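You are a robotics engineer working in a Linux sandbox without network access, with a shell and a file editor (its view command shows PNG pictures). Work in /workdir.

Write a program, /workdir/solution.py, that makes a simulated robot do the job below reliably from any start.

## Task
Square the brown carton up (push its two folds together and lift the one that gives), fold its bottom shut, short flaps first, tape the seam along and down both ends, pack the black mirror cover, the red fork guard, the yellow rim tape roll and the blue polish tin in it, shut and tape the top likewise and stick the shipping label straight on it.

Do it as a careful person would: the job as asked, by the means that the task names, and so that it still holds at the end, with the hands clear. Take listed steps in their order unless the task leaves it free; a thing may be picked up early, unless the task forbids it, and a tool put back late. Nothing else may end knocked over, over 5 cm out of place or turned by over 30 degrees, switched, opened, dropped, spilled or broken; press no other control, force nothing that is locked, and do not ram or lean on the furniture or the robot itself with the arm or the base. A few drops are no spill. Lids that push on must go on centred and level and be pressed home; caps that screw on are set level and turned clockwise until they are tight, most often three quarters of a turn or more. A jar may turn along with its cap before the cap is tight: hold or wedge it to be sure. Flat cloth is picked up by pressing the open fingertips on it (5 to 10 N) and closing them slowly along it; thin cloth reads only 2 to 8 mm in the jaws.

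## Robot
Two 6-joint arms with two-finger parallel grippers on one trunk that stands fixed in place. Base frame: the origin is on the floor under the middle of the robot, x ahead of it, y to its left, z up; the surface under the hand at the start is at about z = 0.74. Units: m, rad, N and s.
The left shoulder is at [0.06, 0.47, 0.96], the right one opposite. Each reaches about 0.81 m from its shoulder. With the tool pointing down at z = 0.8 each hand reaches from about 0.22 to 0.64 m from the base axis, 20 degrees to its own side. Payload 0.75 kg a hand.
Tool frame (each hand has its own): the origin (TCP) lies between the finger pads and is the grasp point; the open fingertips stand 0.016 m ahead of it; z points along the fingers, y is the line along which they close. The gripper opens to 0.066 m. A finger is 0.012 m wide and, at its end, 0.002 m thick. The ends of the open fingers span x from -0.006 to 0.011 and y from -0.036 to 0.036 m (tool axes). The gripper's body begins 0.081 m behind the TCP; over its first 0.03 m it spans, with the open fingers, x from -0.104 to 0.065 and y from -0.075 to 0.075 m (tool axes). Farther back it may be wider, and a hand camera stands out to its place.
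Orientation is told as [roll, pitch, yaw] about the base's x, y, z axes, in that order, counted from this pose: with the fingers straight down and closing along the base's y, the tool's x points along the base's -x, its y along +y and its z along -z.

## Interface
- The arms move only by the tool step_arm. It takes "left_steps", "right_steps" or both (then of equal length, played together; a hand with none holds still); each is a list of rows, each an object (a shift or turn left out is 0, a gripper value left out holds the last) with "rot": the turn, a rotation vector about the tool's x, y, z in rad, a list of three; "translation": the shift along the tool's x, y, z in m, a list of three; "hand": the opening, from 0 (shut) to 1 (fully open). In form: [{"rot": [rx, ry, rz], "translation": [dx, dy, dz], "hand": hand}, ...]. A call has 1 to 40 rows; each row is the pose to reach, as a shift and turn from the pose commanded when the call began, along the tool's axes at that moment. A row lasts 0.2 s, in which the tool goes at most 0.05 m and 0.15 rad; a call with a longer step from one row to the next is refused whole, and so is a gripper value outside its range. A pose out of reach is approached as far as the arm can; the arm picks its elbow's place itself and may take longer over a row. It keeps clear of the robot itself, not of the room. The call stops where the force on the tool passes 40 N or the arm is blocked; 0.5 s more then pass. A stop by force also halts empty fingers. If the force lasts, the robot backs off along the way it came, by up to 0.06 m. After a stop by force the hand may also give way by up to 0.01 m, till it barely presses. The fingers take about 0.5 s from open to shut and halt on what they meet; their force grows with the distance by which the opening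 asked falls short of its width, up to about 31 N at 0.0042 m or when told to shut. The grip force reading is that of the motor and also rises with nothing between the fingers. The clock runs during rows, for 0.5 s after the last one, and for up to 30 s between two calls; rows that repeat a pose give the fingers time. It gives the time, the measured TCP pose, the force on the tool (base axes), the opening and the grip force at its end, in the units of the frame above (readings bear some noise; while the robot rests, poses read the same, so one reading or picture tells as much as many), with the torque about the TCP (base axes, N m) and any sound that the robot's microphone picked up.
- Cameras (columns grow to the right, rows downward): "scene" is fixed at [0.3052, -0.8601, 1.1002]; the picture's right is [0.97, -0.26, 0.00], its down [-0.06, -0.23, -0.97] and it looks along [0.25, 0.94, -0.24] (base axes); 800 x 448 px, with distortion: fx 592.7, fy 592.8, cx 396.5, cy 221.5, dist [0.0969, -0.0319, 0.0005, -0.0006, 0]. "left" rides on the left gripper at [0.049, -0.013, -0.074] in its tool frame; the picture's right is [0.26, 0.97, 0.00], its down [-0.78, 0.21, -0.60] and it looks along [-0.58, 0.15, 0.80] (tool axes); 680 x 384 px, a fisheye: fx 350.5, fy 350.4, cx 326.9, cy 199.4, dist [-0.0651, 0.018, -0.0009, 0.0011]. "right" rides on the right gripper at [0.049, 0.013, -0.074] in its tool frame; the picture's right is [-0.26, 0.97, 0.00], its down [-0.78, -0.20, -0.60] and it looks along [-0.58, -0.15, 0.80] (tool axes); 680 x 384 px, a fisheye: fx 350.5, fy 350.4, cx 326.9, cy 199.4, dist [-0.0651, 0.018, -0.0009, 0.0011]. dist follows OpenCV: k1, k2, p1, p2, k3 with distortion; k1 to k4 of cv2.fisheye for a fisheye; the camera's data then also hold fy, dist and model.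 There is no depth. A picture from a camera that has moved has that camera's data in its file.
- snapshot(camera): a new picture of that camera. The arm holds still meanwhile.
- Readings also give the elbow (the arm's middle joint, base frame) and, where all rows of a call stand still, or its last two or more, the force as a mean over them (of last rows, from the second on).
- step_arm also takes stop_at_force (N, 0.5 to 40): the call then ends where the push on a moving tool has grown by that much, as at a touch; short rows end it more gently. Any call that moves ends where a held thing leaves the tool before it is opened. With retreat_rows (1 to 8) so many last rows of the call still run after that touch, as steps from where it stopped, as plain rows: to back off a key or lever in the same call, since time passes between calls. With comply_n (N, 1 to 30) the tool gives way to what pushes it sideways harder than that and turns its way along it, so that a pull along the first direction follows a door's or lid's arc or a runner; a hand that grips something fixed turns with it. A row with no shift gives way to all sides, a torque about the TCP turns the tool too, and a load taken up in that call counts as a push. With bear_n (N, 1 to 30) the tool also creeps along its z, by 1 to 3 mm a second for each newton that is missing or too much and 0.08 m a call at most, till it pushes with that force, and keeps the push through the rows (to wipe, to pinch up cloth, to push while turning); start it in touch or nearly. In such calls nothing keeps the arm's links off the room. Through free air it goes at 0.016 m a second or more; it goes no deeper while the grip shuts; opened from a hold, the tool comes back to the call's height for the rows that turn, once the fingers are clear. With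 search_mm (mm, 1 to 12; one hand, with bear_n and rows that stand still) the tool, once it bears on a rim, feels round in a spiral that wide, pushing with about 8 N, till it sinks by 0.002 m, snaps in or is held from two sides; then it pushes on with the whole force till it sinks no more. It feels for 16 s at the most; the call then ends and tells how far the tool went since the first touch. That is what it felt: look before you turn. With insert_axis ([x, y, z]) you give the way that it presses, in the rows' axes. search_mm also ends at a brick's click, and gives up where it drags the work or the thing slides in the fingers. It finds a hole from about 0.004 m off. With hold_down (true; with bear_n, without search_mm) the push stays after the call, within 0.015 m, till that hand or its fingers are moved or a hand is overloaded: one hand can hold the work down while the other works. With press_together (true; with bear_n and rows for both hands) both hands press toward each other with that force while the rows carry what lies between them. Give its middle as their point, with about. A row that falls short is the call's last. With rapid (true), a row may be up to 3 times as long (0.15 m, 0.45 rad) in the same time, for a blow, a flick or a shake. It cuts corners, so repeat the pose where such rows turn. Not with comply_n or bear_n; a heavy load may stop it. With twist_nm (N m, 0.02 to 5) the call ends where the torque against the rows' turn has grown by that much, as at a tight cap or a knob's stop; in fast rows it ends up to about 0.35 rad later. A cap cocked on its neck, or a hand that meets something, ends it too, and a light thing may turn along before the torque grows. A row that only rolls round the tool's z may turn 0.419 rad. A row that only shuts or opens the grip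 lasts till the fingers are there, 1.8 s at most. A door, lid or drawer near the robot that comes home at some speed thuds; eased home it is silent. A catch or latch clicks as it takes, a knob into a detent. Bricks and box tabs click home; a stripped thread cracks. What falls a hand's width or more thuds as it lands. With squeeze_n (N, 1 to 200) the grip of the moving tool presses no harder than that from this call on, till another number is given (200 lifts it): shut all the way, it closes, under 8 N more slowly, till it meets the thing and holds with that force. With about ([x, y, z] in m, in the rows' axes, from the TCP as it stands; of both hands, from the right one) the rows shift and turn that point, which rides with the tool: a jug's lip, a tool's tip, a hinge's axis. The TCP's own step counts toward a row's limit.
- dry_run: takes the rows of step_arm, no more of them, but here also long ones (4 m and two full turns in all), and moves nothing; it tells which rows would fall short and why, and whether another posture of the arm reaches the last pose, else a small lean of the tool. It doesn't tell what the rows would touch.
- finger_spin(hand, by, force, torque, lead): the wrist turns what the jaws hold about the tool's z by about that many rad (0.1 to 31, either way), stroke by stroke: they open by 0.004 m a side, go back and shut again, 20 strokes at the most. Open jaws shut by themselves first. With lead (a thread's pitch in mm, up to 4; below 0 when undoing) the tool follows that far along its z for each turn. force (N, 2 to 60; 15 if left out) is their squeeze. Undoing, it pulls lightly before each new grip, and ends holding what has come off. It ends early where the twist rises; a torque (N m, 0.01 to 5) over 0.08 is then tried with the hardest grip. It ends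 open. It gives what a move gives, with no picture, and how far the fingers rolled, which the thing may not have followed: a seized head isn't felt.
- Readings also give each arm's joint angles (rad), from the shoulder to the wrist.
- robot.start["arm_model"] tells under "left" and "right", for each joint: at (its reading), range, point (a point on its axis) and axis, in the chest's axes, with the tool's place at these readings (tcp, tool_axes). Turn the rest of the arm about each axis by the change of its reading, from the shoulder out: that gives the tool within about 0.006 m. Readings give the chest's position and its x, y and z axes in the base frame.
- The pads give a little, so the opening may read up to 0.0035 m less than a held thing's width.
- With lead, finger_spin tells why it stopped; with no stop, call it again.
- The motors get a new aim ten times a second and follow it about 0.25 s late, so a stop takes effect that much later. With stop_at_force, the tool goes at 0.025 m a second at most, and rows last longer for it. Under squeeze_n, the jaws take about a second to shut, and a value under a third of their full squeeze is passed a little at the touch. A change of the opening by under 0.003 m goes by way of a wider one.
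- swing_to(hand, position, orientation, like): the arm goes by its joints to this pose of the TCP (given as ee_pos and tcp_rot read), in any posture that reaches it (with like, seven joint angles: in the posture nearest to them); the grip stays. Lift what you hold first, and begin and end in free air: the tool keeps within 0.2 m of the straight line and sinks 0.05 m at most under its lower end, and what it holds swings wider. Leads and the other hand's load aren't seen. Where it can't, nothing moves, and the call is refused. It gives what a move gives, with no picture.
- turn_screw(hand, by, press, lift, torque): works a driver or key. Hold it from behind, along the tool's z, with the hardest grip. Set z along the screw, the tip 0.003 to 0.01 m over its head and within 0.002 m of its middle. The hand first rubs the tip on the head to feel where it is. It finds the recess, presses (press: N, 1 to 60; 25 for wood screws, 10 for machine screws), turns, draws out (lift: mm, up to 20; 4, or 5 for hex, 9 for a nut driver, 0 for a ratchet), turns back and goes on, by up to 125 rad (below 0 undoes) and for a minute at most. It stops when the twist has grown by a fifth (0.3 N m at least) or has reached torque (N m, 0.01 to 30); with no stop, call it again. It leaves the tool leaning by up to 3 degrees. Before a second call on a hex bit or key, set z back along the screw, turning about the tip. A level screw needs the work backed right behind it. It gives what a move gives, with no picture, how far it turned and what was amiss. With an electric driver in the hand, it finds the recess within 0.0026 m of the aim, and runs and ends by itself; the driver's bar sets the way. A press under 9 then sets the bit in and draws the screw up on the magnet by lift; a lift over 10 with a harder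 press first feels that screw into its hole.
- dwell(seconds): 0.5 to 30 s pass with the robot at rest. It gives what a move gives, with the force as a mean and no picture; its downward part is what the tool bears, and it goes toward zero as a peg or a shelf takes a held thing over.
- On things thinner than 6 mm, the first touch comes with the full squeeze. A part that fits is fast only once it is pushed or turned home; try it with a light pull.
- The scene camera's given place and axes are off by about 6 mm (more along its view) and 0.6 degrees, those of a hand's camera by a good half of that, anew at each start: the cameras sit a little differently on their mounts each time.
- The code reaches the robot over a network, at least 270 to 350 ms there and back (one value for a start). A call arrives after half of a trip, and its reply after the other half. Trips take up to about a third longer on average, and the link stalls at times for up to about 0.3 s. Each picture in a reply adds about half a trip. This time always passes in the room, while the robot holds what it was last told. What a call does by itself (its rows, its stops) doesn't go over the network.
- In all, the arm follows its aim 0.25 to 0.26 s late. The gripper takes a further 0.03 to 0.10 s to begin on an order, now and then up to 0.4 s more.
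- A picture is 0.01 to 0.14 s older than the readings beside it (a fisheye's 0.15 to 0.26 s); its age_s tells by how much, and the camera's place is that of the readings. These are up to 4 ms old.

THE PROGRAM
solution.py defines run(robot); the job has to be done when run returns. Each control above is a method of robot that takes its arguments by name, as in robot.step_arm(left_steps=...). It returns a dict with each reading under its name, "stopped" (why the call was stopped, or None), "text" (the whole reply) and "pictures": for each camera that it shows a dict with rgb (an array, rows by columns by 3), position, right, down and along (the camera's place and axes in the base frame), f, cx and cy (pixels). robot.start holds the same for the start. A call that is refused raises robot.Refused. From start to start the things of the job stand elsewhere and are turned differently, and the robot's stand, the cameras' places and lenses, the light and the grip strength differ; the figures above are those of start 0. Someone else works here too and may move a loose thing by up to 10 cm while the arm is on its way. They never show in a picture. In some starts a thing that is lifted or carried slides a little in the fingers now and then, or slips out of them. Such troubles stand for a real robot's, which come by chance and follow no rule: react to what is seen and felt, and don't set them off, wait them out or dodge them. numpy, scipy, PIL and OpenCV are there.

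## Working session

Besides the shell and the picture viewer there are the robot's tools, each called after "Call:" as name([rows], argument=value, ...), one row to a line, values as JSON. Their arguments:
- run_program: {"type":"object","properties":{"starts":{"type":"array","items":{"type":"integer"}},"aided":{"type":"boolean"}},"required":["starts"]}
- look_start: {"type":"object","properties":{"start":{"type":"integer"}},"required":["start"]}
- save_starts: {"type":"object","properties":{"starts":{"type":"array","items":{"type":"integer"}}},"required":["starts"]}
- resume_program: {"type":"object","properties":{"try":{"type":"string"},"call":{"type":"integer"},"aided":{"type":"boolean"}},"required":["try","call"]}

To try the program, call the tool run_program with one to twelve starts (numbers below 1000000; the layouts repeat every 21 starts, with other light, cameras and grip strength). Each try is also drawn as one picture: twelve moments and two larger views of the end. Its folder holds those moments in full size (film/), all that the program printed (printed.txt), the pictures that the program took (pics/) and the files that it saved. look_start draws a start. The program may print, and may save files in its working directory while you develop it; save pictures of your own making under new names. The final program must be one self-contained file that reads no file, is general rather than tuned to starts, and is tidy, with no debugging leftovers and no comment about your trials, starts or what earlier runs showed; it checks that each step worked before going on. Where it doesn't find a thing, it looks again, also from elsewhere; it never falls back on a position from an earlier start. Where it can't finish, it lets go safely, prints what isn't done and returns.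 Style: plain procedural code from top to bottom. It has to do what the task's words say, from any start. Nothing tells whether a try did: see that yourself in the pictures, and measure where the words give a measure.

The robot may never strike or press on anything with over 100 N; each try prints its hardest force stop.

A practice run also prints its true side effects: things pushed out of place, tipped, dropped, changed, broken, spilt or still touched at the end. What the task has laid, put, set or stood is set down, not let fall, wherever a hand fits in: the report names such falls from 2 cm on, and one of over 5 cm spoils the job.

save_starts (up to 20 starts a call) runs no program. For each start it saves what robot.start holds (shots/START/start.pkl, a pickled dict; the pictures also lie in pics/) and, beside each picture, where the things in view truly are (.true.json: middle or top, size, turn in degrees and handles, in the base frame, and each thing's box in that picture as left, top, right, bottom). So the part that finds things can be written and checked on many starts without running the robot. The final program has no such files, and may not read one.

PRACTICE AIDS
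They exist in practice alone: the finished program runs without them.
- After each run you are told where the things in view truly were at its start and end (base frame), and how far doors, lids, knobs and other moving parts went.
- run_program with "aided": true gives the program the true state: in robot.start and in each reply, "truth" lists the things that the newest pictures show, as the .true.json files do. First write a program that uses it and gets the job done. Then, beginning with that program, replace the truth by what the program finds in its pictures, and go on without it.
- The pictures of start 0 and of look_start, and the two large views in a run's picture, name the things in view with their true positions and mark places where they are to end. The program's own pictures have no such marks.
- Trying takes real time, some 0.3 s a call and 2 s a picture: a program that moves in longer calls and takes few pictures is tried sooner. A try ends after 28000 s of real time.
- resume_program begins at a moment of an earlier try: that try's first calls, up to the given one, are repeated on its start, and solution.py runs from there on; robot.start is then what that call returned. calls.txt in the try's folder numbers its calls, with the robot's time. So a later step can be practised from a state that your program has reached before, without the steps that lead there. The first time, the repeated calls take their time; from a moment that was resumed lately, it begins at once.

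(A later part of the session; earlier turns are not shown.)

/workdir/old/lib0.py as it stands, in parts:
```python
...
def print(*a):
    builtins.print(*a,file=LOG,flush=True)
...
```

```bash
cd /workdir && cat src/f_pack.py
```

```text
# ---------------------------------------------------------------- packing

def clearance(pose, points):
    """How far the hand stays from some points; below 0 where they are inside it."""
    local = (points - pose[0]) @ pose[1]
    beyond = np.array([np.maximum(low - local, local - high) for low, high in HAND_BLOCKS])
    return (np.linalg.norm(np.maximum(beyond, 0), axis=2) + np.minimum(beyond.max(2), 0)).min()


def plan_grasp(box, thing, offset, placing, tried):
    """The poses that take a thing off the table, in another way than those tried: the grasp, drawn back along the fingers, and high above."""
    solids = standing_shape(numbers(box), box.at[2])
    edges = [np.linspace(a, b, 12) for solid in solids for a, b in combinations(solid, 2)]
    points = np.concatenate(edges + [np.linspace(vec(STAND_FRONT, -0.1, z), vec(STAND_FRONT, 0.7, z), 80) for z in (STAND_TOP, STAND_TOP - 0.02)])
    plans = []
    for lean, aside, x in product((20, 30, 40), (0, 10, -10, 18, -18), [thing.along, -thing.along] if offset else map(level, range(0, 360, 20))):
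        grasp = vec(*(thing.at - offset * x)[:2], TABLE + 0.022 + abs(aside) / 3000), turn(x, aside) @ inward(x, 90 - lean)
        back = shifted(grasp, -0.08 * grasp[1][:, 2])
        poses = [grasp, back, (vec(*back[0][:2], 0.96), back[1])]
        clear = min(clearance(between(a, b, t), points) for a, b in zip(poses, poses[1:]) for t in (0, 0.3, 0.6))
        again = any(np.linalg.norm(grasp[0] - p) < 0.01 and np.linalg.norm(rotvec(grasp[1].T @ R)) < 0.15 for p, R in tried)
        liking = 0.001 * (x @ box.n) - 0.002 * lean - 0.003 * abs(aside) - 0.1 * again
        plans.append((5 * min(clear, 0.02) + 10 * min(clear, 0.006) + min(room("left", poses + placing)[0], 0.15) + liking, poses))
    return max(plans, key=lambda plan: plan[0])[1]


def lies_inside(box, test):
    """Look whether a thing of this colour lies in the open carton."""
    view, = look_at(vec(*box.at[:2], UPRIGHT - 0.05), {"left": box.angle + 90}, 85, 0.34)
    return any(p.length > 0.04 and abs((p.at - box.at) @ box.d) < LONG and abs((p.at - box.at) @ box.n) < SHORT
               for p in patches(view, is_jet if test is is_black else test, 0.77))


def pack_one(box, name, test, size, offset, along, roll, height):
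    """Take one thing off the table, `offset` from its middle, and set it down in the carton, `along` from the middle toward the near end."""
    R = turn(box.n, roll) @ inward(box.n, 70)
    inside = vec(*box.at[:2], height) + along * box.d - 0.025 * box.n
    above = inside - 0.25 * along * box.d
    placing = [(vec(*above[:2], 0.96), R), (above + 0.01 * Z, R), (inside, R)]
    places = [(0.34, 0.34), (0.5, 0.44), (0.56, 0.25), (0.36, 0.52), (0.62, 0.08), (0.66, 0.42), (0.3, 0.2), (0.42, 0.22), (0.55, 0.56)]
    tried = []
    for _ in range(6):
        thing = seek("left", name, lambda view: spot(view, test, TABLE + size[2] / 2, *size[:2], on_table), places, 0.185 + 0.65 * size[0])
        grasp, back, high = plan_grasp(box, thing, offset, placing, tried)
        travel("left", high, back, grasp, back, high, *placing)
        move("left", back, grip=1, rest=1)
        if not still_there(see("left"), thing):
            continue
        tried.append(grasp)
        if move("left", grasp, pace=0.01, rest=1):
            set_grip("left", 0, squeeze_n=15)
        taken = holds("left") and width("left") < OPENING - 0.004
        if taken and move("left", back, pace=0.015) and move("left", high, placing[0]) and holds("left"):
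            move("left", *placing[1:], pace=0.015, rest=1)
            if holds("left") and where("left")[0][2] < UPRIGHT - 0.035:
                set_grip("left", min(1.0, (width("left") + 0.012) / OPENING), squeeze_n=200)
                move("left", shifted(placing[1], 0.01 * Z), placing[0], pace=0.02)
                return
        if not taken:
            set_grip("left", 1, squeeze_n=200)
        move("left", (vec(*aim("left")[0][:2], 0.96), aim("left")[1]), pace=0.02)
        lost = taken and not holds("left")
        if taken and not lost:
            move("left", high, back, grasp, pace=0.02)
        set_grip("left", 1, squeeze_n=200)
        if lost and lies_inside(box, test):
            return
    raise Trouble(f"the {name} could not be put in")


def pack(box):
    """Put the long things across the carton's ends, the roll between them and the tin on the roll."""
    park("right")
    pack_one(box, "mirror cover", is_black, (0.102, 0.049, 0.03), 0.012, 0.042, 12, 0.779)
    pack_one(box, "fork guard", is_red, (0.13, 0.042, 0.025), 0.024, -0.06, -25, 0.778)
    pack_one(box, "rim tape roll", is_yellow, (0.056, 0.056, 0.02), 0.0, -0.01, 0, 0.776)
    pack_one(box, "polish tin", is_blue, (0.056, 0.056, 0.028), 0.0, -0.01, 0, 0.792)
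    return refind(box)


# ---------------------------------------------------------------- the label

def tab_pose(point, along, slope):
    """The right fingertips at a point, pointing along the label and closing from above and below."""
    return placed(TIP, tool_axes(leaning(along, -Z, slope), np.cross(Z, along)), point)


def spot_label(view):
    return spot(view, is_white, 0.815, 0.114, 0.076)


def taking(label, twist):
    """The poses that take the label, the hand turned by `twist` from its length: above its end, before it, astride it, and up."""
    along = label.along * np.sign(label.along[0])
    stages = (-0.015, 0.053), (-0.015, 0.003), (0.012, 0.003), (0.012, 0.043), (0, 0.14), (-0.03, 0.24)
    return [tab_pose(label.at + (u - 0.057) * along + z * Z, turn(Z, twist) @ along, 40) for u, z in stages]


def take_label():
    """Pinch the end of the label that stands out of its feeder and lift it off, with the wrist never quite straight."""
    for _ in range(3):
        label = seek("right", "label", spot_label, [(0.58, -0.22), (0.68, -0.24), (0.56, -0.34), (0.56, -0.1), (0.45, -0.25)], 0.26)
        ways = [taking(label, twist) for twist in (0, -4, 4, -8, 8, -12, 12)]
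        above, *way = max(ways, key=lambda way: min(0.18, *[abs(q[4]) for q in joint_path("right", way, None)]))
        travel("right", shifted(above, 0.02 * Z), *way)
        move("right", above, grip=0.5, rest=1)
        if share_of(is_white, see("right"), label, 0.7) > 0.5 and move("right", *way[:2], pace=0.008, rest=1):
            set_grip("right", 0)
            move("right", *way[2:4], pace=0.008)
            move("right", way[4], pace=0.02)
            return
    raise Trouble("the label could not be taken")


def held_label(x, pose):
    """Corners of the label in the hand; x holds how far it stands out, its shift to the side, its turn and how it droops."""
    tip, side, along = pose[0] + pose[1] @ TIP, pose[1][:, 0], pose[1][:, 2]
    along, side = leaning(along, side, x[2]), leaning(side, -along, x[2])
    down = np.cross(along, side) * np.sign(np.cross(along, side) @ -Z)
    start = tip + x[1] * side
    return np.array([start + x[0] * t * leaning(along, down, x[3] * t ** 0.5) + s * 0.038 * side for t in (0.15, 0.55, 1) for s in (1, -1)])


def sight_label(box, target):
    """The numbers of held_label as the left camera sees it about at `target`, or None."""
    for azimuth, elevation in ((130, 50), (100, 60), (150, 40)):
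        views = look_at(target, {"left": box.angle + azimuth}, elevation, 0.24)
        for turned in (0, 15, -15):
            x = fit_shape(views, lambda x: [held_label(x, where("right"))], [0.107, 0, turned, 13], [0.015, 0.025, 12, 4], is_white)
            if x is not None:
                return x
    return None


def dab_pose(box, point, lift, push=0.0):
    """The left fingertips on the label, one beside the other along the seam."""
    return *placed(CAMERA_EDGE, inward(box.n, 65), point + lift * Z), -push * Z


def stick_label(box):
    """Lay the label along the right long flap, its far end first, and press it on all over."""
    middle, along = box.at - 0.036 * box.n + CARD / 2 * Z, -box.d
    hover = tab_pose(middle - 0.025 * along + 0.105 * Z, along, 32)
    park("left")
    for _ in range(3):
        take_label()
        move("right", *joint_way("right", shifted(hover, 0.09 * Z)), hover, pace=0.02, rest=1)
        x = sight_label(box, middle + 0.02 * along + 0.06 * Z)
        if x is not None:
            break
        set_grip("right", 1)
    else:
        raise Trouble("the label does not stay in the fingers")

    def laying(height, back=0.0):
        reach = np.sqrt((x[0] - 0.001) ** 2 - min(height, 0.072) ** 2) + back
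        point = middle + (0.057 - reach) * along - x[1] * np.cross(Z, along) + height * Z
        return placed(TIP, tab_pose(point, along, 32)[1] @ turn(Y, -x[2]), point)

    far = middle + 0.035 * along
    travel("left", dab_pose(box, far + 0.09 * box.n, 0.08), dab_pose(box, far, 0))
    move("right", *[laying(height) for height in (0.09, 0.075, 0.06, 0.045, 0.025, 0.012)], pace=0.008, rest=1)
    move("left", dab_pose(box, far, 0.03), grip=0)
    move("left", dab_pose(box, far, 0), dab_pose(box, far, 0, 5), pace=0.012, rest=1)
    set_grip("right", 0.15)
    move("right", laying(0.016, 0.015), laying(0.032, 0.035), pace=0.006)
    move("right", tab_pose(middle - 0.09 * along - 0.03 * box.n + 0.11 * Z, along, 55))
    move("left", dab_pose(box, far, 0), dab_pose(box, far, 0.02), pace=0.012)
    move("left", dab_pose(box, far + 0.12 * box.n, 0.06))
    park("right")
    move("left", dab_pose(box, middle, 0.02), grip=0.4)
    spots = [middle + u * along + v * box.n for v in (0, -0.026, 0.026) for u in (0.029, 0, -0.029)]
    move("left", *[dab_pose(box, at, *stage) for at in spots for stage in ((0.015,), (0, 1), (0, 7), (0, 7), (0,), (0.015,))], pace=0.012)
    view, = look_at(middle, {"left": -70}, 70, 0.26)
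    label = spot(view, is_white, middle[2], 0.114, 0.076)
    if not label or np.linalg.norm(label.at - middle) > 0.03 or abs(label.along @ box.n) > 0.1:
        raise Trouble("the label does not lie straight on the carton")
```

```bash
cd /workdir && cat src/[a-y]*.py > solution.py && python3 - <<'E'
import ast,re
src=open('solution.py').read()
t=ast.parse(src)
names=[]
for n in t.body:
    if isinstance(n,(ast.FunctionDef,ast.ClassDef)): names.append(n.name)
    elif isinstance(n,ast.Assign):
        for x in ast.walk(n.targets[0]):
            if isinstance(x,ast.Name): names.append(x.id)
    elif isinstance(n,(ast.Import,ast.ImportFrom)):
        names+= [a.asname or a.name for a in n.names]
print([n for n in names if len(re.findall(r'\b'+n+r'\b',src))<2])
print([n for n in set(names) if names.count(n)>1])
print(re.findall(r'.*(?:truth|open\(|print|log\(|save).*',src))
print(len(src.splitlines()), max(map(len,src.splitlines())))
E
python3 -m pyflakes solution.py 2>&1 | head; head -5 solution.py; cp solution.py old/final_083.py
```

```text
[]
[]
['    logs = np.log(cv2.GaussianBlur(view.rgb, (0, 0), 0.9) + 4)', '            print(f"A hand is not parked: {trouble}.")', '        print(f"Stopped: {trouble}. Not done: {\', \'.join(left_to_do)}.")']
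1786 165
python3.13: No module named pyflakes
from itertools import combinations, product
from types import SimpleNamespace

import cv2
import numpy as np
```

```bash
cd /workdir && sed -i '1i """Square a flat carton up, fold and tape its bottom, pack four things, fold and tape its top, and label it."""' src/a_base.py && cat src/[a-y]*.py > solution.py && python3 -c "import solution" && cp solution.py old/final_083.py && head -3 solution.py
```

```text
"""Square a flat carton up, fold and tape its bottom, pack four things, fold and tape its top, and label it."""
from itertools import combinations, product
from types import SimpleNamespace
```

Call:
run_program(starts=[302,303,304,305,306,307,308,309,310,311,312,313])

```text
start 302: the program ran to its end; ended at 1003 s after 424 calls; force stops 1, the hardest at 40 N; side effects: none; picture: runs/083_start302/film.png
truly, at the start (base frame, m): brown carton middle [0.49, 0.053, 0.742], turned -123.0 degrees; black mirror cover middle [0.343, 0.343, 0.755], turned -13.0 degrees; brown carton inside top [0.453, 0.077, 0.818], turned -123.0 degrees; red fork guard middle [0.377, 0.476, 0.753], turned -70.0 degrees; yellow rim tape roll middle [0.591, 0.287, 0.75], turned -38.0 degrees; blue polish tin middle [0.482, 0.354, 0.754], turned 43.0 degrees; shipping label middle [0.673, -0.221, 0.815], turned -116.0 degrees; brown carton back bottom flap middle [0.334, -0.024, 0.751], turned to 0.0 degrees (shut 90.0, open 0.0); brown carton back wall middle [0.408, -0.072, 0.751], turned to 178.0 degrees (shut 90.0, open 0.0); brown carton back top flap middle [0.483, -0.121, 0.751], turned to 0.0 degrees (shut 90.0, open 0.0); brown carton front bottom flap middle [0.416, 0.102, 0.742], turned to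 0.0 degrees (shut 90.0, open 0.0); brown carton left bottom flap middle [0.435, 0.125, 0.748], turned to 0.0 degrees (shut 90.0, open 0.0); brown carton left wall middle [0.507, 0.078, 0.748], turned to 2.0 degrees (shut 90.0, open 0.0); brown carton front top flap middle [0.564, 0.005, 0.742], turned to 0.0 degrees (shut 90.0, open 0.0); brown carton left top flap middle [0.578, 0.032, 0.748], turned to 0.0 degrees (shut 90.0, open 0.0); red tape gun middle [0.438, -0.335, 0.769], turned -5.0 degrees
truly, at the end (base frame, m): brown carton middle [0.392, 0.048, 0.792], turned -22.0 degrees; shipping label middle [0.35, -0.053, 0.845], turned -114.0 degrees; red tape gun middle [0.434, -0.334, 0.769], turned -5.0 degrees; red tail lens middle [0.283, -0.665, 0.752], turned -90.0 degrees; red tail lamp middle [0.441, -0.654, 0.76], turned -90.0 degrees; brown carton back wall middle [0.338, -0.096, 0.792], turned to 91.6 degrees (shut 90.0, open 0.0); red lamp lead middle [0.374, -0.708, 0.761]; brown carton back top flap middle [0.353, -0.061, 0.843], turned to 90.3 degrees (shut 90.0, open 0.0); lead board middle [0.467, -0.692, 0.749], turned -90.0 degrees; brown carton right top flap middle [0.429, -0.051, 0.839], turned to 90.0 degrees (shut 90.0, open 0.0); orange indicator lens middle [0.283, -0.765, 0.754], turned -90.0 degrees
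truly, parts that move: brown carton back bottom flap turns from 90 (shut) to 0 (open) degrees: 0 at the start, -67.7 to 90.3 on the way, 90 at the end; brown carton back wall turns from 90 (shut) to 0 (open) degrees: 178 at the start, 45 to 178 on the way, 91.6 at the end; brown carton back top flap turns from 90 (shut) to 0 (open) degrees: 0 at the start, -68 to 90.3 on the way, 90.3 at the end; brown carton front bottom flap turns from 90 (shut) to 0 (open) degrees: 0 at the start, -67.6 to 90.3 on the way, 90 at the end; brown carton left bottom flap turns from 90 (shut) to 0 (open) degrees: 0 at the start, 0 to 148.1 on the way, 89.7 at the end; brown carton left wall turns from 90 (shut) to 0 (open) degrees: 2 at the start, 2 to 135 on the way, 88.4 at the end; brown carton front top flap turns from 90 (shut) to 0 (open) degrees: 0 at the start, -68.7 to 90.3 on the way, 90.3 at the end; brown carton left top flap turns from 90 (shut) to 0 (open) degrees: 0 at the start, 0 to 140.9 on the way, 90 at the end

start 303: the program ran to its end; ended at 1043 s after 420 calls; force stops 0; side effects: none; picture: runs/083_start303/film.png
truly, at the start (base frame, m): black mirror cover middle [0.297, 0.239, 0.755], turned 155.0 degrees; brown carton inside top [0.44, 0.128, 0.818], turned -102.0 degrees; red fork guard middle [0.406, 0.431, 0.753], turned -61.0 degrees; yellow rim tape roll middle [0.465, 0.293, 0.75], turned 30.0 degrees; blue polish tin middle [0.556, 0.283, 0.754], turned 104.0 degrees; shipping label middle [0.621, -0.235, 0.815], turned -85.0 degrees; brown carton left bottom flap middle [0.406, 0.165, 0.748], turned to 0.0 degrees (shut 90.0, open 0.0); brown carton back bottom flap middle [0.366, -0.01, 0.751], turned to 0.0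 degrees (shut 90.0, open 0.0); brown carton front bottom flap middle [0.396, 0.137, 0.742], turned to 0.0 degrees (shut 90.0, open 0.0); brown carton left wall middle [0.489, 0.148, 0.748], turned to 2.0 degrees (shut 90.0, open 0.0); brown carton back wall middle [0.453, -0.028, 0.751], turned to 178.0 degrees (shut 90.0, open 0.0); brown carton left top flap middle [0.573, 0.13, 0.748], turned to 0.0 degrees (shut 90.0, open 0.0); brown carton back top flap middle [0.54, -0.047, 0.751], turned to 0.0 degrees (shut 90.0, open 0.0); brown carton front top flap middle [0.57, 0.1, 0.742], turned to 0.0 degrees (shut 90.0, open 0.0); red tape gun middle [0.382, -0.307, 0.769], turned 25.0 degrees
truly, at the end (base frame, m): brown carton middle [0.384, 0.044, 0.792], turned -22.0 degrees; shipping label middle [0.342, -0.06, 0.845], turned -113.0 degrees; red tape gun middle [0.384, -0.319, 0.769], turned 13.0 degrees; red tail lamp middle [0.391, -0.654, 0.76], turned -90.0 degrees; red tail lens middle [0.233, -0.665, 0.752], turned -90.0 degrees; red lamp lead middle [0.325, -0.708, 0.761]; brown carton back wall middle [0.33, -0.1, 0.792], turned to 91.8 degrees (shut 90.0, open 0.0); brown carton back top flap middle [0.344, -0.065, 0.843], turned to 90.3 degrees (shut 90.0, open 0.0); lead board middle [0.417, -0.692, 0.749], turned -90.0 degrees; green indicator lamp middle [0.521, -0.654, 0.76], turned -90.0 degrees; brown carton right top flap middle [0.42, -0.055, 0.839], turned to 90.0 degrees (shut 90.0, open 0.0); red plug middle [0.391, -0.759, 0.764], turned -90.0 degrees; orange indicator lens middle [0.233, -0.765, 0.754], turned -90.0 degrees
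truly, parts that move: brown carton left bottom flap turns from 90 (shut) to 0 (open) degrees: 0 at the start, 0 to 146.9 on the way, 89.7 at the end; brown carton back bottom flap turns from 90 (shut) to 0 (open) degrees: 0 at the start, -68.8 to 90.3 on the way, 90 at the end; brown carton front bottom flap turns from 90 (shut) to 0 (open) degrees: 0 at the start, -69.6 to 90.3 on the way, 90 at the end; brown carton left wall turns from 90 (shut) to 0 (open) degrees: 2 at the start, 2 to 134.5 on the way, 88.2 at the end; brown carton back wall turns from 90 (shut) to 0 (open) degrees: 178 at the start, 45.5 to 178 on the way, 91.8 at the end; brown carton left top flap turns from 90 (shut) to 0 (open) degrees: 0 at the start, 0 to 141.7 on the way, 90 at the end; brown carton back top flap turns from 90 (shut) to 0 (open) degrees: 0 at the start, -69.2 to 90.3 on the way, 90.3 at the end; brown carton front top flap turns from 90 (shut) to 0 (open) degrees: 0 at the start, -69.7 to 90.3 on the way, 90.3 at the end

start 304: the program ran to its end; ended at 1124 s after 452 calls; force stops 0; side effects: none; picture: runs/083_start304/film.png
truly, at the start (base frame, m): brown carton middle [0.28, 0.09, 0.742], turned -92.0 degrees; black mirror cover middle [0.605, 0.302, 0.755], turned 92.0 degrees; brown carton inside top [0.236, 0.091, 0.818], turned -92.0 degrees; red fork guard middle [0.392, 0.352, 0.753], turned 111.0 degrees; yellow rim tape roll middle [0.509, 0.228, 0.75], turned 40.0 degrees; blue polish tin middle [0.557, 0.44, 0.754], turned -116.0 degrees; shipping label middle [0.561, -0.272, 0.815], turned -87.0 degrees; brown carton back wall middle [0.276, -0.06, 0.751], turned to 178.0 degrees (shut 90.0, open 0.0); brown carton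 back top flap middle [0.364, -0.063, 0.751], turned to 0.0 degrees (shut 90.0, open 0.0); brown carton back bottom flap middle [0.187, -0.057, 0.751], turned to 0.0 degrees (shut 90.0, open 0.0); brown carton left wall middle [0.281, 0.12, 0.748], turned to 2.0 degrees (shut 90.0, open 0.0); brown carton front top flap middle [0.369, 0.087, 0.742], turned to 0.0 degrees (shut 90.0, open 0.0); brown carton front bottom flap middle [0.191, 0.093, 0.742], turned to 0.0 degrees (shut 90.0, open 0.0); brown carton left top flap middle [0.366, 0.117, 0.748], turned to 0.0 degrees (shut 90.0, open 0.0); brown carton left bottom flap middle [0.196, 0.123, 0.748], turned to 0.0 degrees (shut 90.0, open 0.0); red tape gun middle [0.356, -0.287, 0.769], turned 7.0 degrees
truly, at the end (base frame, m): brown carton middle [0.38, 0.042, 0.792], turned -22.0 degrees; shipping label middle [0.338, -0.057, 0.845], turned -113.0 degrees; red tape gun middle [0.346, -0.288, 0.769], turned 7.0 degrees; red tail lamp middle [0.391, -0.654, 0.76], turned -90.0 degrees; red tail lens middle [0.233, -0.665, 0.752], turned -90.0 degrees; red lamp lead middle [0.324, -0.708, 0.761]; brown carton back wall middle [0.327, -0.102, 0.792], turned to 91.7 degrees (shut 90.0, open 0.0); brown carton back top flap middle [0.341, -0.067, 0.843], turned to 90.2 degrees (shut 90.0, open 0.0); lead board middle [0.417, -0.692, 0.749], turned -90.0 degrees; label feeder middle [0.589, -0.27, 0.777], turned -88.0 degrees; green indicator lamp middle [0.521, -0.654, 0.76], turned -90.0 degrees; green lamp lead middle [0.454, -0.708, 0.761]; brown carton right top flap middle [0.417, -0.057, 0.839], turned to 90.2 degrees (shut 90.0, open 0.0); red plug middle [0.391, -0.759, 0.764], turned -90.0 degrees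; orange indicator lens middle [0.233, -0.765, 0.754], turned -90.0 degrees
truly, parts that move: brown carton back wall turns from 90 (shut) to 0 (open) degrees: 178 at the start, 45.8 to 178 on the way, 91.7 at the end; brown carton back top flap turns from 90 (shut) to 0 (open) degrees: 0 at the start, -68.7 to 90.3 on the way, 90.2 at the end; brown carton back bottom flap turns from 90 (shut) to 0 (open) degrees: 0 at the start, -68.6 to 90.3 on the way, 90 at the end; brown carton left wall turns from 90 (shut) to 0 (open) degrees: 2 at the start, 2 to 134.2 on the way, 88.3 at the end; brown carton front top flap turns from 90 (shut) to 0 (open) degrees: 0 at the start, -69.3 to 90.3 on the way, 90.3 at the end; brown carton front bottom flap turns from 90 (shut) to 0 (open) degrees: 0 at the start, -69.3 to 90.3 on the way, 90 at the end; brown carton left top flap turns from 90 (shut) to 0 (open) degrees: 0 at the start, 0 to 140.8 on the way, 90 at the end; brown carton left bottom flap turns from 90 (shut) to 0 (open) degrees: 0 at the start, 0 to 149.8 on the way, 89.7 at the end

start 305: the program ran to its end; ended at 1028 s after 425 calls; force stops 0; side effects: none; picture: runs/083_start305/film.png
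truly, at the start (base frame, m): brown carton middle [0.299, 0.18, 0.742], turned -89.0 degrees; black mirror cover middle [0.553, 0.352, 0.755], turned 3.0 degrees; brown carton inside top [0.254, 0.179, 0.818], turned -89.0 degrees; red fork guard middle [0.315, 0.454, 0.753], turned 25.0 degrees; yellow rim tape roll middle [0.623, 0.435, 0.75], turned -134.0 degrees; blue polish tin middle [0.534, 0.205, 0.754], turned -145.0 degrees; shipping label middle [0.588, -0.156, 0.815], turned -86.0 degrees; brown carton back wall middle [0.301, 0.03, 0.751], turned to 178.0 degrees (shut 90.0, open 0.0); brown carton right wall middle [0.301, 0.0, 0.744], turned to 2.0 degrees (shut 90.0, open 0.0); brown carton back bottom flap middle [0.212, 0.029, 0.751], turned to 0.0 degrees (shut 90.0, open 0.0); brown carton right bottom flap middle [0.216, -0.001, 0.744], turned to -0.0 degrees (shut 90.0, open 0.0); brown carton back top flap middle [0.39, 0.031, 0.751], turned to 0.0 degrees (shut 90.0, open 0.0); brown carton right top flap middle [0.386, 0.001, 0.744], turned to -0.0 degrees (shut 90.0, open 0.0); brown carton front bottom flap middle [0.21, 0.179, 0.742], turned to 0.0 degrees (shut 90.0, open 0.0); brown carton left wall middle [0.299, 0.21, 0.748], turned to 2.0 degrees (shut 90.0, open 0.0); brown carton left bottom flap middle [0.214, 0.209, 0.748], turned to 0.0 degrees (shut 90.0, open 0.0)
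truly, at the end (base frame, m): brown carton middle [0.383, 0.039, 0.792], turned -22.0 degrees; shipping label middle [0.342, -0.062, 0.845], turned -112.0 degrees; red tail lamp middle [0.391, -0.554, 0.76], turned -90.0 degrees; red tail lens middle [0.233, -0.565, 0.752], turned -90.0 degrees; red lamp lead middle [0.324, -0.608, 0.761]; red tape gun middle [0.369, -0.253, 0.769], turned 6.0 degrees; lead board middle [0.417, -0.592, 0.749], turned -90.0 degrees; green lamp lead middle [0.454, -0.608, 0.761]; red plug middle [0.391, -0.659, 0.764], turned -90.0 degrees; orange indicator lens middle [0.233, -0.665, 0.754], turned -90.0 degrees; green indicator lamp middle [0.521, -0.554, 0.76], turned -90.0 degrees; brown carton back wall middle [0.33, -0.105, 0.792], turned to 91.5 degrees (shut 90.0, open 0.0); brown carton back top flap middle [0.344, -0.069, 0.843], turned to 90.3 degrees (shut 90.0, open 0.0); brown carton right top flap middle [0.42, -0.059, 0.839], turned to 90.0 degrees (shut 90.0, open 0.0)
truly, parts that move: brown carton back wall turns from 90 (shut) to 0 (open) degrees: 178 at the start, 45.8 to 178 on the way, 91.5 at the end; brown carton right wall turns from 90 (shut) to 0 (open) degrees: 2 at the start, 2 to 134.2 on the way, 88.5 at the end; brown carton back bottom flap turns from 90 (shut) to 0 (open) degrees: 0 at the start, -68.9 to 90.3 on the way, 90 at the end; brown carton right bottom flap turns from 90 (shut) to 0 (open) degrees: -0 at the start, -0 to 141.1 on the way, 89.7 at the end; brown carton back top flap turns from 90 (shut) to 0 (open) degrees: 0 at the start, -68.9 to 90.3 on the way, 90.3 at the end; brown carton right top flap turns from 90 (shut) to 0 (open) degrees: -0 at the start, -0 to 147.9 on the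 way, 90 at the end; brown carton front bottom flap turns from 90 (shut) to 0 (open) degrees: 0 at the start, -69.4 to 90.3 on the way, 90 at the end; brown carton left wall turns from 90 (shut) to 0 (open) degrees: 2 at the start, 2 to 134.2 on the way, 88.5 at the end

start 306: the program ran to its end; ended at 1043 s after 428 calls; force stops 0; side effects: none; picture: runs/083_start306/film.png
truly, at the start (base frame, m): brown carton middle [0.431, 0.087, 0.742], turned -92.0 degrees; black mirror cover middle [0.305, 0.249, 0.755], turned -178.0 degrees; brown carton inside top [0.387, 0.089, 0.818], turned -92.0 degrees; red fork guard middle [0.467, 0.389, 0.753], turned 66.0 degrees; yellow rim tape roll middle [0.312, 0.422, 0.75], turned 31.0 degrees; blue polish tin middle [0.316, 0.319, 0.754], turned -177.0 degrees; shipping label middle [0.657, -0.249, 0.815], turned -58.0 degrees; brown carton back bottom flap middle [0.337, -0.059, 0.751], turned to 0.0 degrees (shut 90.0, open 0.0); brown carton right bottom flap middle [0.34, -0.089, 0.744], turned to -0.0 degrees (shut 90.0, open 0.0); brown carton front bottom flap middle [0.343, 0.091, 0.742], turned to 0.0 degrees (shut 90.0, open 0.0); brown carton back wall middle [0.426, -0.062, 0.751], turned to 178.0 degrees (shut 90.0, open 0.0); brown carton left bottom flap middle [0.348, 0.121, 0.748], turned to 0.0 degrees (shut 90.0, open 0.0); brown carton right wall middle [0.425, -0.093, 0.744], turned to 2.0 degrees (shut 90.0, open 0.0); brown carton left wall middle [0.432, 0.118, 0.748], turned to 2.0 degrees (shut 90.0, open 0.0); brown carton back top flap middle [0.515, -0.066, 0.751], turned to 0.0 degrees (shut 90.0, open 0.0); brown carton right top flap middle [0.51, -0.095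, 0.744], turned to -0.0 degrees (shut 90.0, open 0.0)
truly, at the end (base frame, m): brown carton middle [0.4, 0.035, 0.792], turned -26.0 degrees; shipping label middle [0.353, -0.065, 0.845], turned -115.0 degrees; red tape gun middle [0.395, -0.318, 0.769], turned 11.0 degrees; red tail lens middle [0.283, -0.665, 0.752], turned -90.0 degrees; brown carton back wall middle [0.337, -0.105, 0.792], turned to 91.5 degrees (shut 90.0, open 0.0); brown carton back top flap middle [0.353, -0.07, 0.843], turned to 90.3 degrees (shut 90.0, open 0.0); red lamp lead middle [0.374, -0.708, 0.761]; brown carton right top flap middle [0.43, -0.065, 0.839], turned to 90.0 degrees (shut 90.0, open 0.0); lead board middle [0.467, -0.692, 0.749], turned -90.0 degrees; orange indicator lens middle [0.283, -0.765, 0.754], turned -90.0 degrees
truly, parts that move: brown carton back bottom flap turns from 90 (shut) to 0 (open) degrees: 0 at the start, -68.9 to 90.3 on the way, 90 at the end; brown carton right bottom flap turns from 90 (shut) to 0 (open) degrees: -0 at the start, -0 to 139.5 on the way, 89.7 at the end; brown carton front bottom flap turns from 90 (shut) to 0 (open) degrees: 0 at the start, -68.2 to 90.3 on the way, 90 at the end; brown carton back wall turns from 90 (shut) to 0 (open) degrees: 178 at the start, 45 to 178 on the way, 91.5 at the end; brown carton left bottom flap turns from 90 (shut) to 0 (open) degrees: 0 at the start, 0 to 146.6 on the way, 89.7 at the end; brown carton right wall turns from 90 (shut) to 0 (open) degrees: 2 at the start, 2 to 135 on the way, 88.5 at the end; brown carton left wall turns from 90 (shut) to 0 (open) degrees: 2 at the start, 2 to 135 on the way, 88.5 at the end; brown carton back top flap turns from 90 (shut) to 0 (open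) degrees: 0 at the start, -68.4 to 90.3 on the way, 90.3 at the end

start 307: the program ran to its end; ended at 1006 s after 404 calls; force stops 0; side effects: none; picture: runs/083_start307/film.png
truly, at the start (base frame, m): brown carton middle [0.361, 0.133, 0.742], turned -85.0 degrees; black mirror cover middle [0.515, 0.543, 0.755], turned 175.0 degrees; brown carton inside top [0.316, 0.129, 0.818], turned -85.0 degrees; red fork guard middle [0.318, 0.329, 0.753], turned -37.0 degrees; yellow rim tape roll middle [0.523, 0.417, 0.75], turned 155.0 degrees; blue polish tin middle [0.314, 0.492, 0.754], turned -142.0 degrees; shipping label middle [0.593, -0.215, 0.815], turned -70.0 degrees; brown carton back bottom flap middle [0.284, -0.024, 0.751], turned to 0.0 degrees (shut 90.0, open 0.0); brown carton right bottom flap middle [0.291, -0.053, 0.744], turned to -0.0 degrees (shut 90.0, open 0.0); brown carton back wall middle [0.373, -0.016, 0.751], turned to 178.0 degrees (shut 90.0, open 0.0); brown carton right wall middle [0.375, -0.047, 0.744], turned to 2.0 degrees (shut 90.0, open 0.0); brown carton front bottom flap middle [0.272, 0.126, 0.742], turned to 0.0 degrees (shut 90.0, open 0.0); brown carton left bottom flap middle [0.274, 0.156, 0.748], turned to 0.0 degrees (shut 90.0, open 0.0); brown carton back top flap middle [0.462, -0.009, 0.751], turned to 0.0 degrees (shut 90.0, open 0.0); brown carton left wall middle [0.358, 0.163, 0.748], turned to 2.0 degrees (shut 90.0, open 0.0); brown carton right top flap middle [0.46, -0.039, 0.744], turned to -0.0 degrees (shut 90.0, open 0.0)
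truly, at the end (base frame, m): brown carton middle [0.392, 0.046, 0.792], turned -23.0 degrees; shipping label middle [0.35, -0.054, 0.845], turned -114.0 degrees; red tape gun middle [0.341, -0.298, 0.769], turned 13.0 degrees; red tail lamp middle [0.391, -0.604, 0.76], turned -90.0 degrees; red tail lens middle [0.233, -0.615, 0.752], turned -90.0 degrees; red lamp lead middle [0.324, -0.658, 0.761]; lead board middle [0.417, -0.642, 0.749], turned -90.0 degrees; green lamp lead middle [0.454, -0.658, 0.761]; green indicator lamp middle [0.521, -0.604, 0.76], turned -90.0 degrees; red plug middle [0.391, -0.709, 0.764], turned -90.0 degrees; orange indicator lens middle [0.233, -0.715, 0.754], turned -90.0 degrees; brown carton back wall middle [0.337, -0.098, 0.792], turned to 92.5 degrees (shut 90.0, open 0.0); brown carton back top flap middle [0.352, -0.063, 0.843], turned to 90.3 degrees (shut 90.0, open 0.0); brown carton right top flap middle [0.427, -0.055, 0.839], turned to 90.6 degrees (shut 90.0, open 0.0)
truly, parts that move: brown carton back bottom flap turns from 90 (shut) to 0 (open) degrees: 0 at the start, -68.6 to 90.3 on the way, 90 at the end; brown carton right bottom flap turns from 90 (shut) to 0 (open) degrees: -0 at the start, -0 to 140.7 on the way, 89.7 at the end; brown carton back wall turns from 90 (shut) to 0 (open) degrees: 178 at the start, 46.9 to 178 on the way, 92.5 at the end; brown carton right wall turns from 90 (shut) to 0 (open) degrees: 2 at the start, 2 to 133.1 on the way, 87.5 at the end; brown carton front bottom flap turns from 90 (shut) to 0 (open) degrees: 0 at the start, -68.6 to 90.3 on the way, 90 at the end; brown carton left bottom flap turns from 90 (shut) to 0 (open) degrees: 0 at the start, 0 to 148.9 on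 the way, 89.7 at the end; brown carton back top flap turns from 90 (shut) to 0 (open) degrees: 0 at the start, -68.6 to 90.3 on the way, 90.3 at the end; brown carton left wall turns from 90 (shut) to 0 (open) degrees: 2 at the start, 2 to 133.1 on the way, 87.5 at the end

start 308: the program ran to its end; ended at 1025 s after 420 calls; force stops 0; side effects: none; picture: runs/083_start308/film.png
truly, at the start (base frame, m): brown carton middle [0.359, 0.102, 0.742], turned -61.0 degrees; black mirror cover middle [0.424, 0.331, 0.755], turned 56.0 degrees; brown carton inside top [0.32, 0.08, 0.818], turned -61.0 degrees; red fork guard middle [0.428, 0.484, 0.753], turned 35.0 degrees; yellow rim tape roll middle [0.587, 0.147, 0.75], turned -64.0 degrees; blue polish tin middle [0.561, 0.501, 0.754], turned 130.0 degrees; shipping label middle [0.655, -0.244, 0.815], turned -125.0 degrees; brown carton back bottom flap middle [0.354, -0.073, 0.751], turned to 0.0 degrees (shut 90.0, open 0.0); brown carton back wall middle [0.432, -0.029, 0.751], turned to 178.0 degrees (shut 90.0, open 0.0); brown carton right bottom flap middle [0.372, -0.097, 0.744], turned to -0.0 degrees (shut 90.0, open 0.0); brown carton front bottom flap middle [0.281, 0.058, 0.742], turned to 0.0 degrees (shut 90.0, open 0.0); brown carton right wall middle [0.446, -0.056, 0.744], turned to 2.0 degrees (shut 90.0, open 0.0); brown carton left bottom flap middle [0.27, 0.086, 0.748], turned to 0.0 degrees (shut 90.0, open 0.0); brown carton left wall middle [0.344, 0.128, 0.748], turned to 2.0 degrees (shut 90.0, open 0.0); brown carton back top flap middle [0.509, 0.014, 0.751], turned to 0.0 degrees (shut 90.0, open 0.0); brown carton right top flap middle [0.52, -0.014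, 0.744], turned to -0.0 degrees (shut 90.0, open 0.0)
truly, at the end (base frame, m): brown carton middle [0.392, 0.037, 0.792], turned -21.0 degrees; shipping label middle [0.351, -0.067, 0.845], turned -113.0 degrees; red tape gun middle [0.416, -0.347, 0.769], turned -1.0 degrees; red tail lens middle [0.283, -0.665, 0.752], turned -90.0 degrees; red tail lamp middle [0.441, -0.654, 0.76], turned -90.0 degrees; brown carton back wall middle [0.341, -0.108, 0.792], turned to 91.8 degrees (shut 90.0, open 0.0); red lamp lead middle [0.374, -0.708, 0.761]; brown carton back top flap middle [0.355, -0.072, 0.843], turned to 90.3 degrees (shut 90.0, open 0.0); lead board middle [0.467, -0.692, 0.749], turned -90.0 degrees; brown carton right top flap middle [0.43, -0.061, 0.839], turned to 90.1 degrees (shut 90.0, open 0.0); orange indicator lens middle [0.283, -0.765, 0.754], turned -90.0 degrees
truly, parts that move: brown carton back bottom flap turns from 90 (shut) to 0 (open) degrees: 0 at the start, -68.1 to 90.3 on the way, 90 at the end; brown carton back wall turns from 90 (shut) to 0 (open) degrees: 178 at the start, 45 to 178 on the way, 91.8 at the end; brown carton right bottom flap turns from 90 (shut) to 0 (open) degrees: -0 at the start, -0 to 142.1 on the way, 89.7 at the end; brown carton front bottom flap turns from 90 (shut) to 0 (open) degrees: 0 at the start, -68.4 to 90.3 on the way, 90 at the end; brown carton right wall turns from 90 (shut) to 0 (open) degrees: 2 at the start, 2 to 135 on the way, 88.2 at the end; brown carton left bottom flap turns from 90 (shut) to 0 (open) degrees: 0 at the start, 0 to 147.9 on the way, 89.7 at the end; brown carton left wall turns from 90 (shut) to 0 (open) degrees: 2 at the start, 2 to 135 on the way, 88.2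 at the end; brown carton back top flap turns from 90 (shut) to 0 (open) degrees: 0 at the start, -68.4 to 90.3 on the way, 90.3 at the end

start 309: the program ran to its end; ended at 1031 s after 416 calls; force stops 0; side effects: none; picture: runs/083_start309/film.png
truly, at the start (base frame, m): brown carton middle [0.314, 0.118, 0.742], turned -87.0 degrees; black mirror cover middle [0.27, 0.301, 0.755], turned -19.0 degrees; brown carton inside top [0.269, 0.116, 0.818], turned -87.0 degrees; red fork guard middle [0.35, 0.462, 0.753], turned 74.0 degrees; yellow rim tape roll middle [0.454, 0.338, 0.75], turned -158.0 degrees; blue polish tin middle [0.539, 0.148, 0.754], turned 147.0 degrees; shipping label middle [0.551, -0.213, 0.815], turned -97.0 degrees; brown carton back wall middle [0.323, -0.031, 0.751], turned to 178.0 degrees (shut 90.0, open 0.0); brown carton back top flap middle [0.411, -0.026, 0.751], turned to 0.0 degrees (shut 90.0, open 0.0); brown carton back bottom flap middle [0.234, -0.037, 0.751], turned to 0.0 degrees (shut 90.0, open 0.0); brown carton front top flap middle [0.403, 0.124, 0.742], turned to 0.0 degrees (shut 90.0, open 0.0); brown carton left wall middle [0.312, 0.148, 0.748], turned to 2.0 degrees (shut 90.0, open 0.0); brown carton left top flap middle [0.397, 0.154, 0.748], turned to 0.0 degrees (shut 90.0, open 0.0); brown carton front bottom flap middle [0.225, 0.113, 0.742], turned to 0.0 degrees (shut 90.0, open 0.0); brown carton left bottom flap middle [0.227, 0.143, 0.748], turned to 0.0 degrees (shut 90.0, open 0.0); label feeder middle [0.576, -0.216, 0.777], turned -97.0 degrees
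truly, at the end (base frame, m): brown carton middle [0.382, 0.041, 0.792], turned -19.0 degrees; shipping label middle [0.346, -0.063, 0.845], turned -110.0 degrees; red tape gun middle [0.349, -0.343, 0.769], turned 13.0 degrees; red tail lamp middle [0.391, -0.654, 0.76], turned -90.0 degrees; red tail lens middle [0.233, -0.665, 0.752], turned -90.0 degrees; red lamp lead middle [0.324, -0.708, 0.761]; brown carton back wall middle [0.336, -0.106, 0.792], turned to 91.8 degrees (shut 90.0, open 0.0); brown carton back top flap middle [0.349, -0.07, 0.843], turned to 90.3 degrees (shut 90.0, open 0.0); lead board middle [0.417, -0.692, 0.749], turned -90.0 degrees; green indicator lamp middle [0.521, -0.654, 0.76], turned -90.0 degrees; green lamp lead middle [0.454, -0.708, 0.761]; brown carton right top flap middle [0.424, -0.056, 0.839], turned to 90.0 degrees (shut 90.0, open 0.0); label feeder middle [0.578, -0.215, 0.777], turned -98.0 degrees; red plug middle [0.391, -0.759, 0.764], turned -90.0 degrees
truly, parts that move: brown carton back wall turns from 90 (shut) to 0 (open) degrees: 178 at the start, 45 to 178 on the way, 91.8 at the end; brown carton back top flap turns from 90 (shut) to 0 (open) degrees: 0 at the start, -68.3 to 90.3 on the way, 90.3 at the end; brown carton back bottom flap turns from 90 (shut) to 0 (open) degrees: 0 at the start, -68.5 to 90.3 on the way, 90 at the end; brown carton front top flap turns from 90 (shut) to 0 (open) degrees: 0 at the start, -68.8 to 90.3 on the way, 90.3 at the end; brown carton left wall turns from 90 (shut) to 0 (open) degrees: 2 at the start, 2 to 135 on the way, 88.2 at the end; brown carton left top flap turns from 90 (shut) to 0 (open) degrees: 0 at the start, 0 to 141.6 on the way, 90 at the end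; brown carton front bottom flap turns from 90 (shut) to 0 (open) degrees: 0 at the start, -68.8 to 90.3 on the way, 90 at the end; brown carton left bottom flap turns from 90 (shut) to 0 (open) degrees: 0 at the start, 0 to 147 on the way, 89.7 at the end

start 310: the program ran to its end; ended at 1102 s after 443 calls; force stops 0; side effects: none; picture: runs/083_start310/film.png
truly, at the start (base frame, m): brown carton middle [0.353, 0.094, 0.742], turned -95.0 degrees; black mirror cover middle [0.299, 0.36, 0.755], turned -97.0 degrees; brown carton inside top [0.308, 0.098, 0.818], turned -95.0 degrees; red fork guard middle [0.463, 0.446, 0.753], turned -76.0 degrees; yellow rim tape roll middle [0.558, 0.063, 0.75], turned -164.0 degrees; blue polish tin middle [0.559, 0.338, 0.754], turned -55.0 degrees; shipping label middle [0.598, -0.276, 0.815], turned -96.0 degrees; brown carton back wall middle [0.339, -0.055, 0.751], turned to 178.0 degrees (shut 90.0, open 0.0); brown carton back top flap middle [0.427, -0.064, 0.751], turned to 0.0 degrees (shut 90.0, open 0.0); brown carton back bottom flap middle [0.25, -0.047, 0.751], turned to 0.0 degrees (shut 90.0, open 0.0); brown carton left wall middle [0.355, 0.124, 0.748], turned to 2.0 degrees (shut 90.0, open 0.0); brown carton front top flap middle [0.441, 0.086, 0.742], turned to 0.0 degrees (shut 90.0, open 0.0); brown carton front bottom flap middle [0.264, 0.102, 0.742], turned to 0.0 degrees (shut 90.0, open 0.0); brown carton left top flap middle [0.44, 0.116, 0.748], turned to 0.0 degrees (shut 90.0, open 0.0); brown carton left bottom flap middle [0.271, 0.132, 0.748], turned to 0.0 degrees (shut 90.0, open 0.0); red tape gun middle [0.409, -0.289, 0.769], turned 18.0 degrees
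truly, at the end (base frame, m): brown carton middle [0.39, 0.027, 0.792], turned -20.0 degrees; shipping label middle [0.346, -0.078, 0.845], turned -109.0 degrees; red tape gun middle [0.408, -0.294, 0.769], turned 14.0 degrees; red tail lens middle [0.283, -0.665, 0.752], turned -90.0 degrees; red tail lamp middle [0.441, -0.654, 0.76], turned -90.0 degrees; brown carton back wall middle [0.341, -0.119, 0.792], turned to 91.7 degrees (shut 90.0, open 0.0); brown carton back top flap middle [0.354, -0.083, 0.843], turned to 90.3 degrees (shut 90.0, open 0.0); red lamp lead middle [0.375, -0.708, 0.761]; brown carton right top flap middle [0.429, -0.071, 0.838], turned to 91.5 degrees (shut 90.0, open 0.0); lead board middle [0.467, -0.692, 0.749], turned -90.0 degrees; orange indicator lens middle [0.283, -0.765, 0.754], turned -90.0 degrees
truly, parts that move: brown carton back wall turns from 90 (shut) to 0 (open) degrees: 178 at the start, 45.5 to 178 on the way, 91.7 at the end; brown carton back top flap turns from 90 (shut) to 0 (open) degrees: 0 at the start, -69.6 to 90.3 on the way, 90.3 at the end; brown carton back bottom flap turns from 90 (shut) to 0 (open) degrees: 0 at the start, -68.9 to 90.3 on the way, 90 at the end; brown carton left wall turns from 90 (shut) to 0 (open) degrees: 2 at the start, 2 to 134.5 on the way, 88.3 at the end; brown carton front top flap turns from 90 (shut) to 0 (open) degrees: 0 at the start, -69.7 to 90.3 on the way, 90.3 at the end; brown carton front bottom flap turns from 90 (shut) to 0 (open) degrees: 0 at the start, -68.8 to 90.3 on the way, 90 at the end; brown carton left top flap turns from 90 (shut) to 0 (open) degrees: 0 at the start, 0 to 141.3 on the way, 90 at the end; brown carton left bottom flap turns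 from 90 (shut) to 0 (open) degrees: 0 at the start, 0 to 151.2 on the way, 89.7 at the end

start 311: the program ran to its end; ended at 641 s after 309 calls; force stops 0; side effects: black mirror cover was let fall 4 cm into its place; picture: runs/083_start311/film.png
truly, at the start (base frame, m): brown carton middle [0.382, 0.117, 0.742], turned -75.0 degrees; black mirror cover middle [0.26, 0.344, 0.755], turned 123.0 degrees; brown carton inside top [0.339, 0.105, 0.818], turned -75.0 degrees; red fork guard middle [0.588, 0.49, 0.753], turned 174.0 degrees; yellow rim tape roll middle [0.381, 0.337, 0.75], turned -26.0 degrees; blue polish tin middle [0.569, 0.293, 0.754], turned -117.0 degrees; shipping label middle [0.537, -0.187, 0.815], turned -92.0 degrees; brown carton back bottom flap middle [0.337, -0.051, 0.751], turned to 0.0 degrees (shut 90.0, open 0.0); brown carton front bottom flap middle [0.297, 0.093, 0.742], turned to 0.0 degrees (shut 90.0, open 0.0); brown carton left bottom flap middle [0.293, 0.123, 0.748], turned to 0.0 degrees (shut 90.0, open 0.0); brown carton back wall middle [0.422, -0.027, 0.751], turned to 178.0 degrees (shut 90.0, open 0.0); brown carton left wall middle [0.374, 0.146, 0.748], turned to 2.0 degrees (shut 90.0, open 0.0); brown carton back top flap middle [0.508, -0.004, 0.751], turned to 0.0 degrees (shut 90.0, open 0.0); brown carton left top flap middle [0.456, 0.169, 0.748], turned to 0.0 degrees (shut 90.0, open 0.0); brown carton front top flap middle [0.468, 0.141, 0.742], turned to 0.0 degrees (shut 90.0, open 0.0); label feeder middle [0.563, -0.188, 0.777], turned -92.0 degrees
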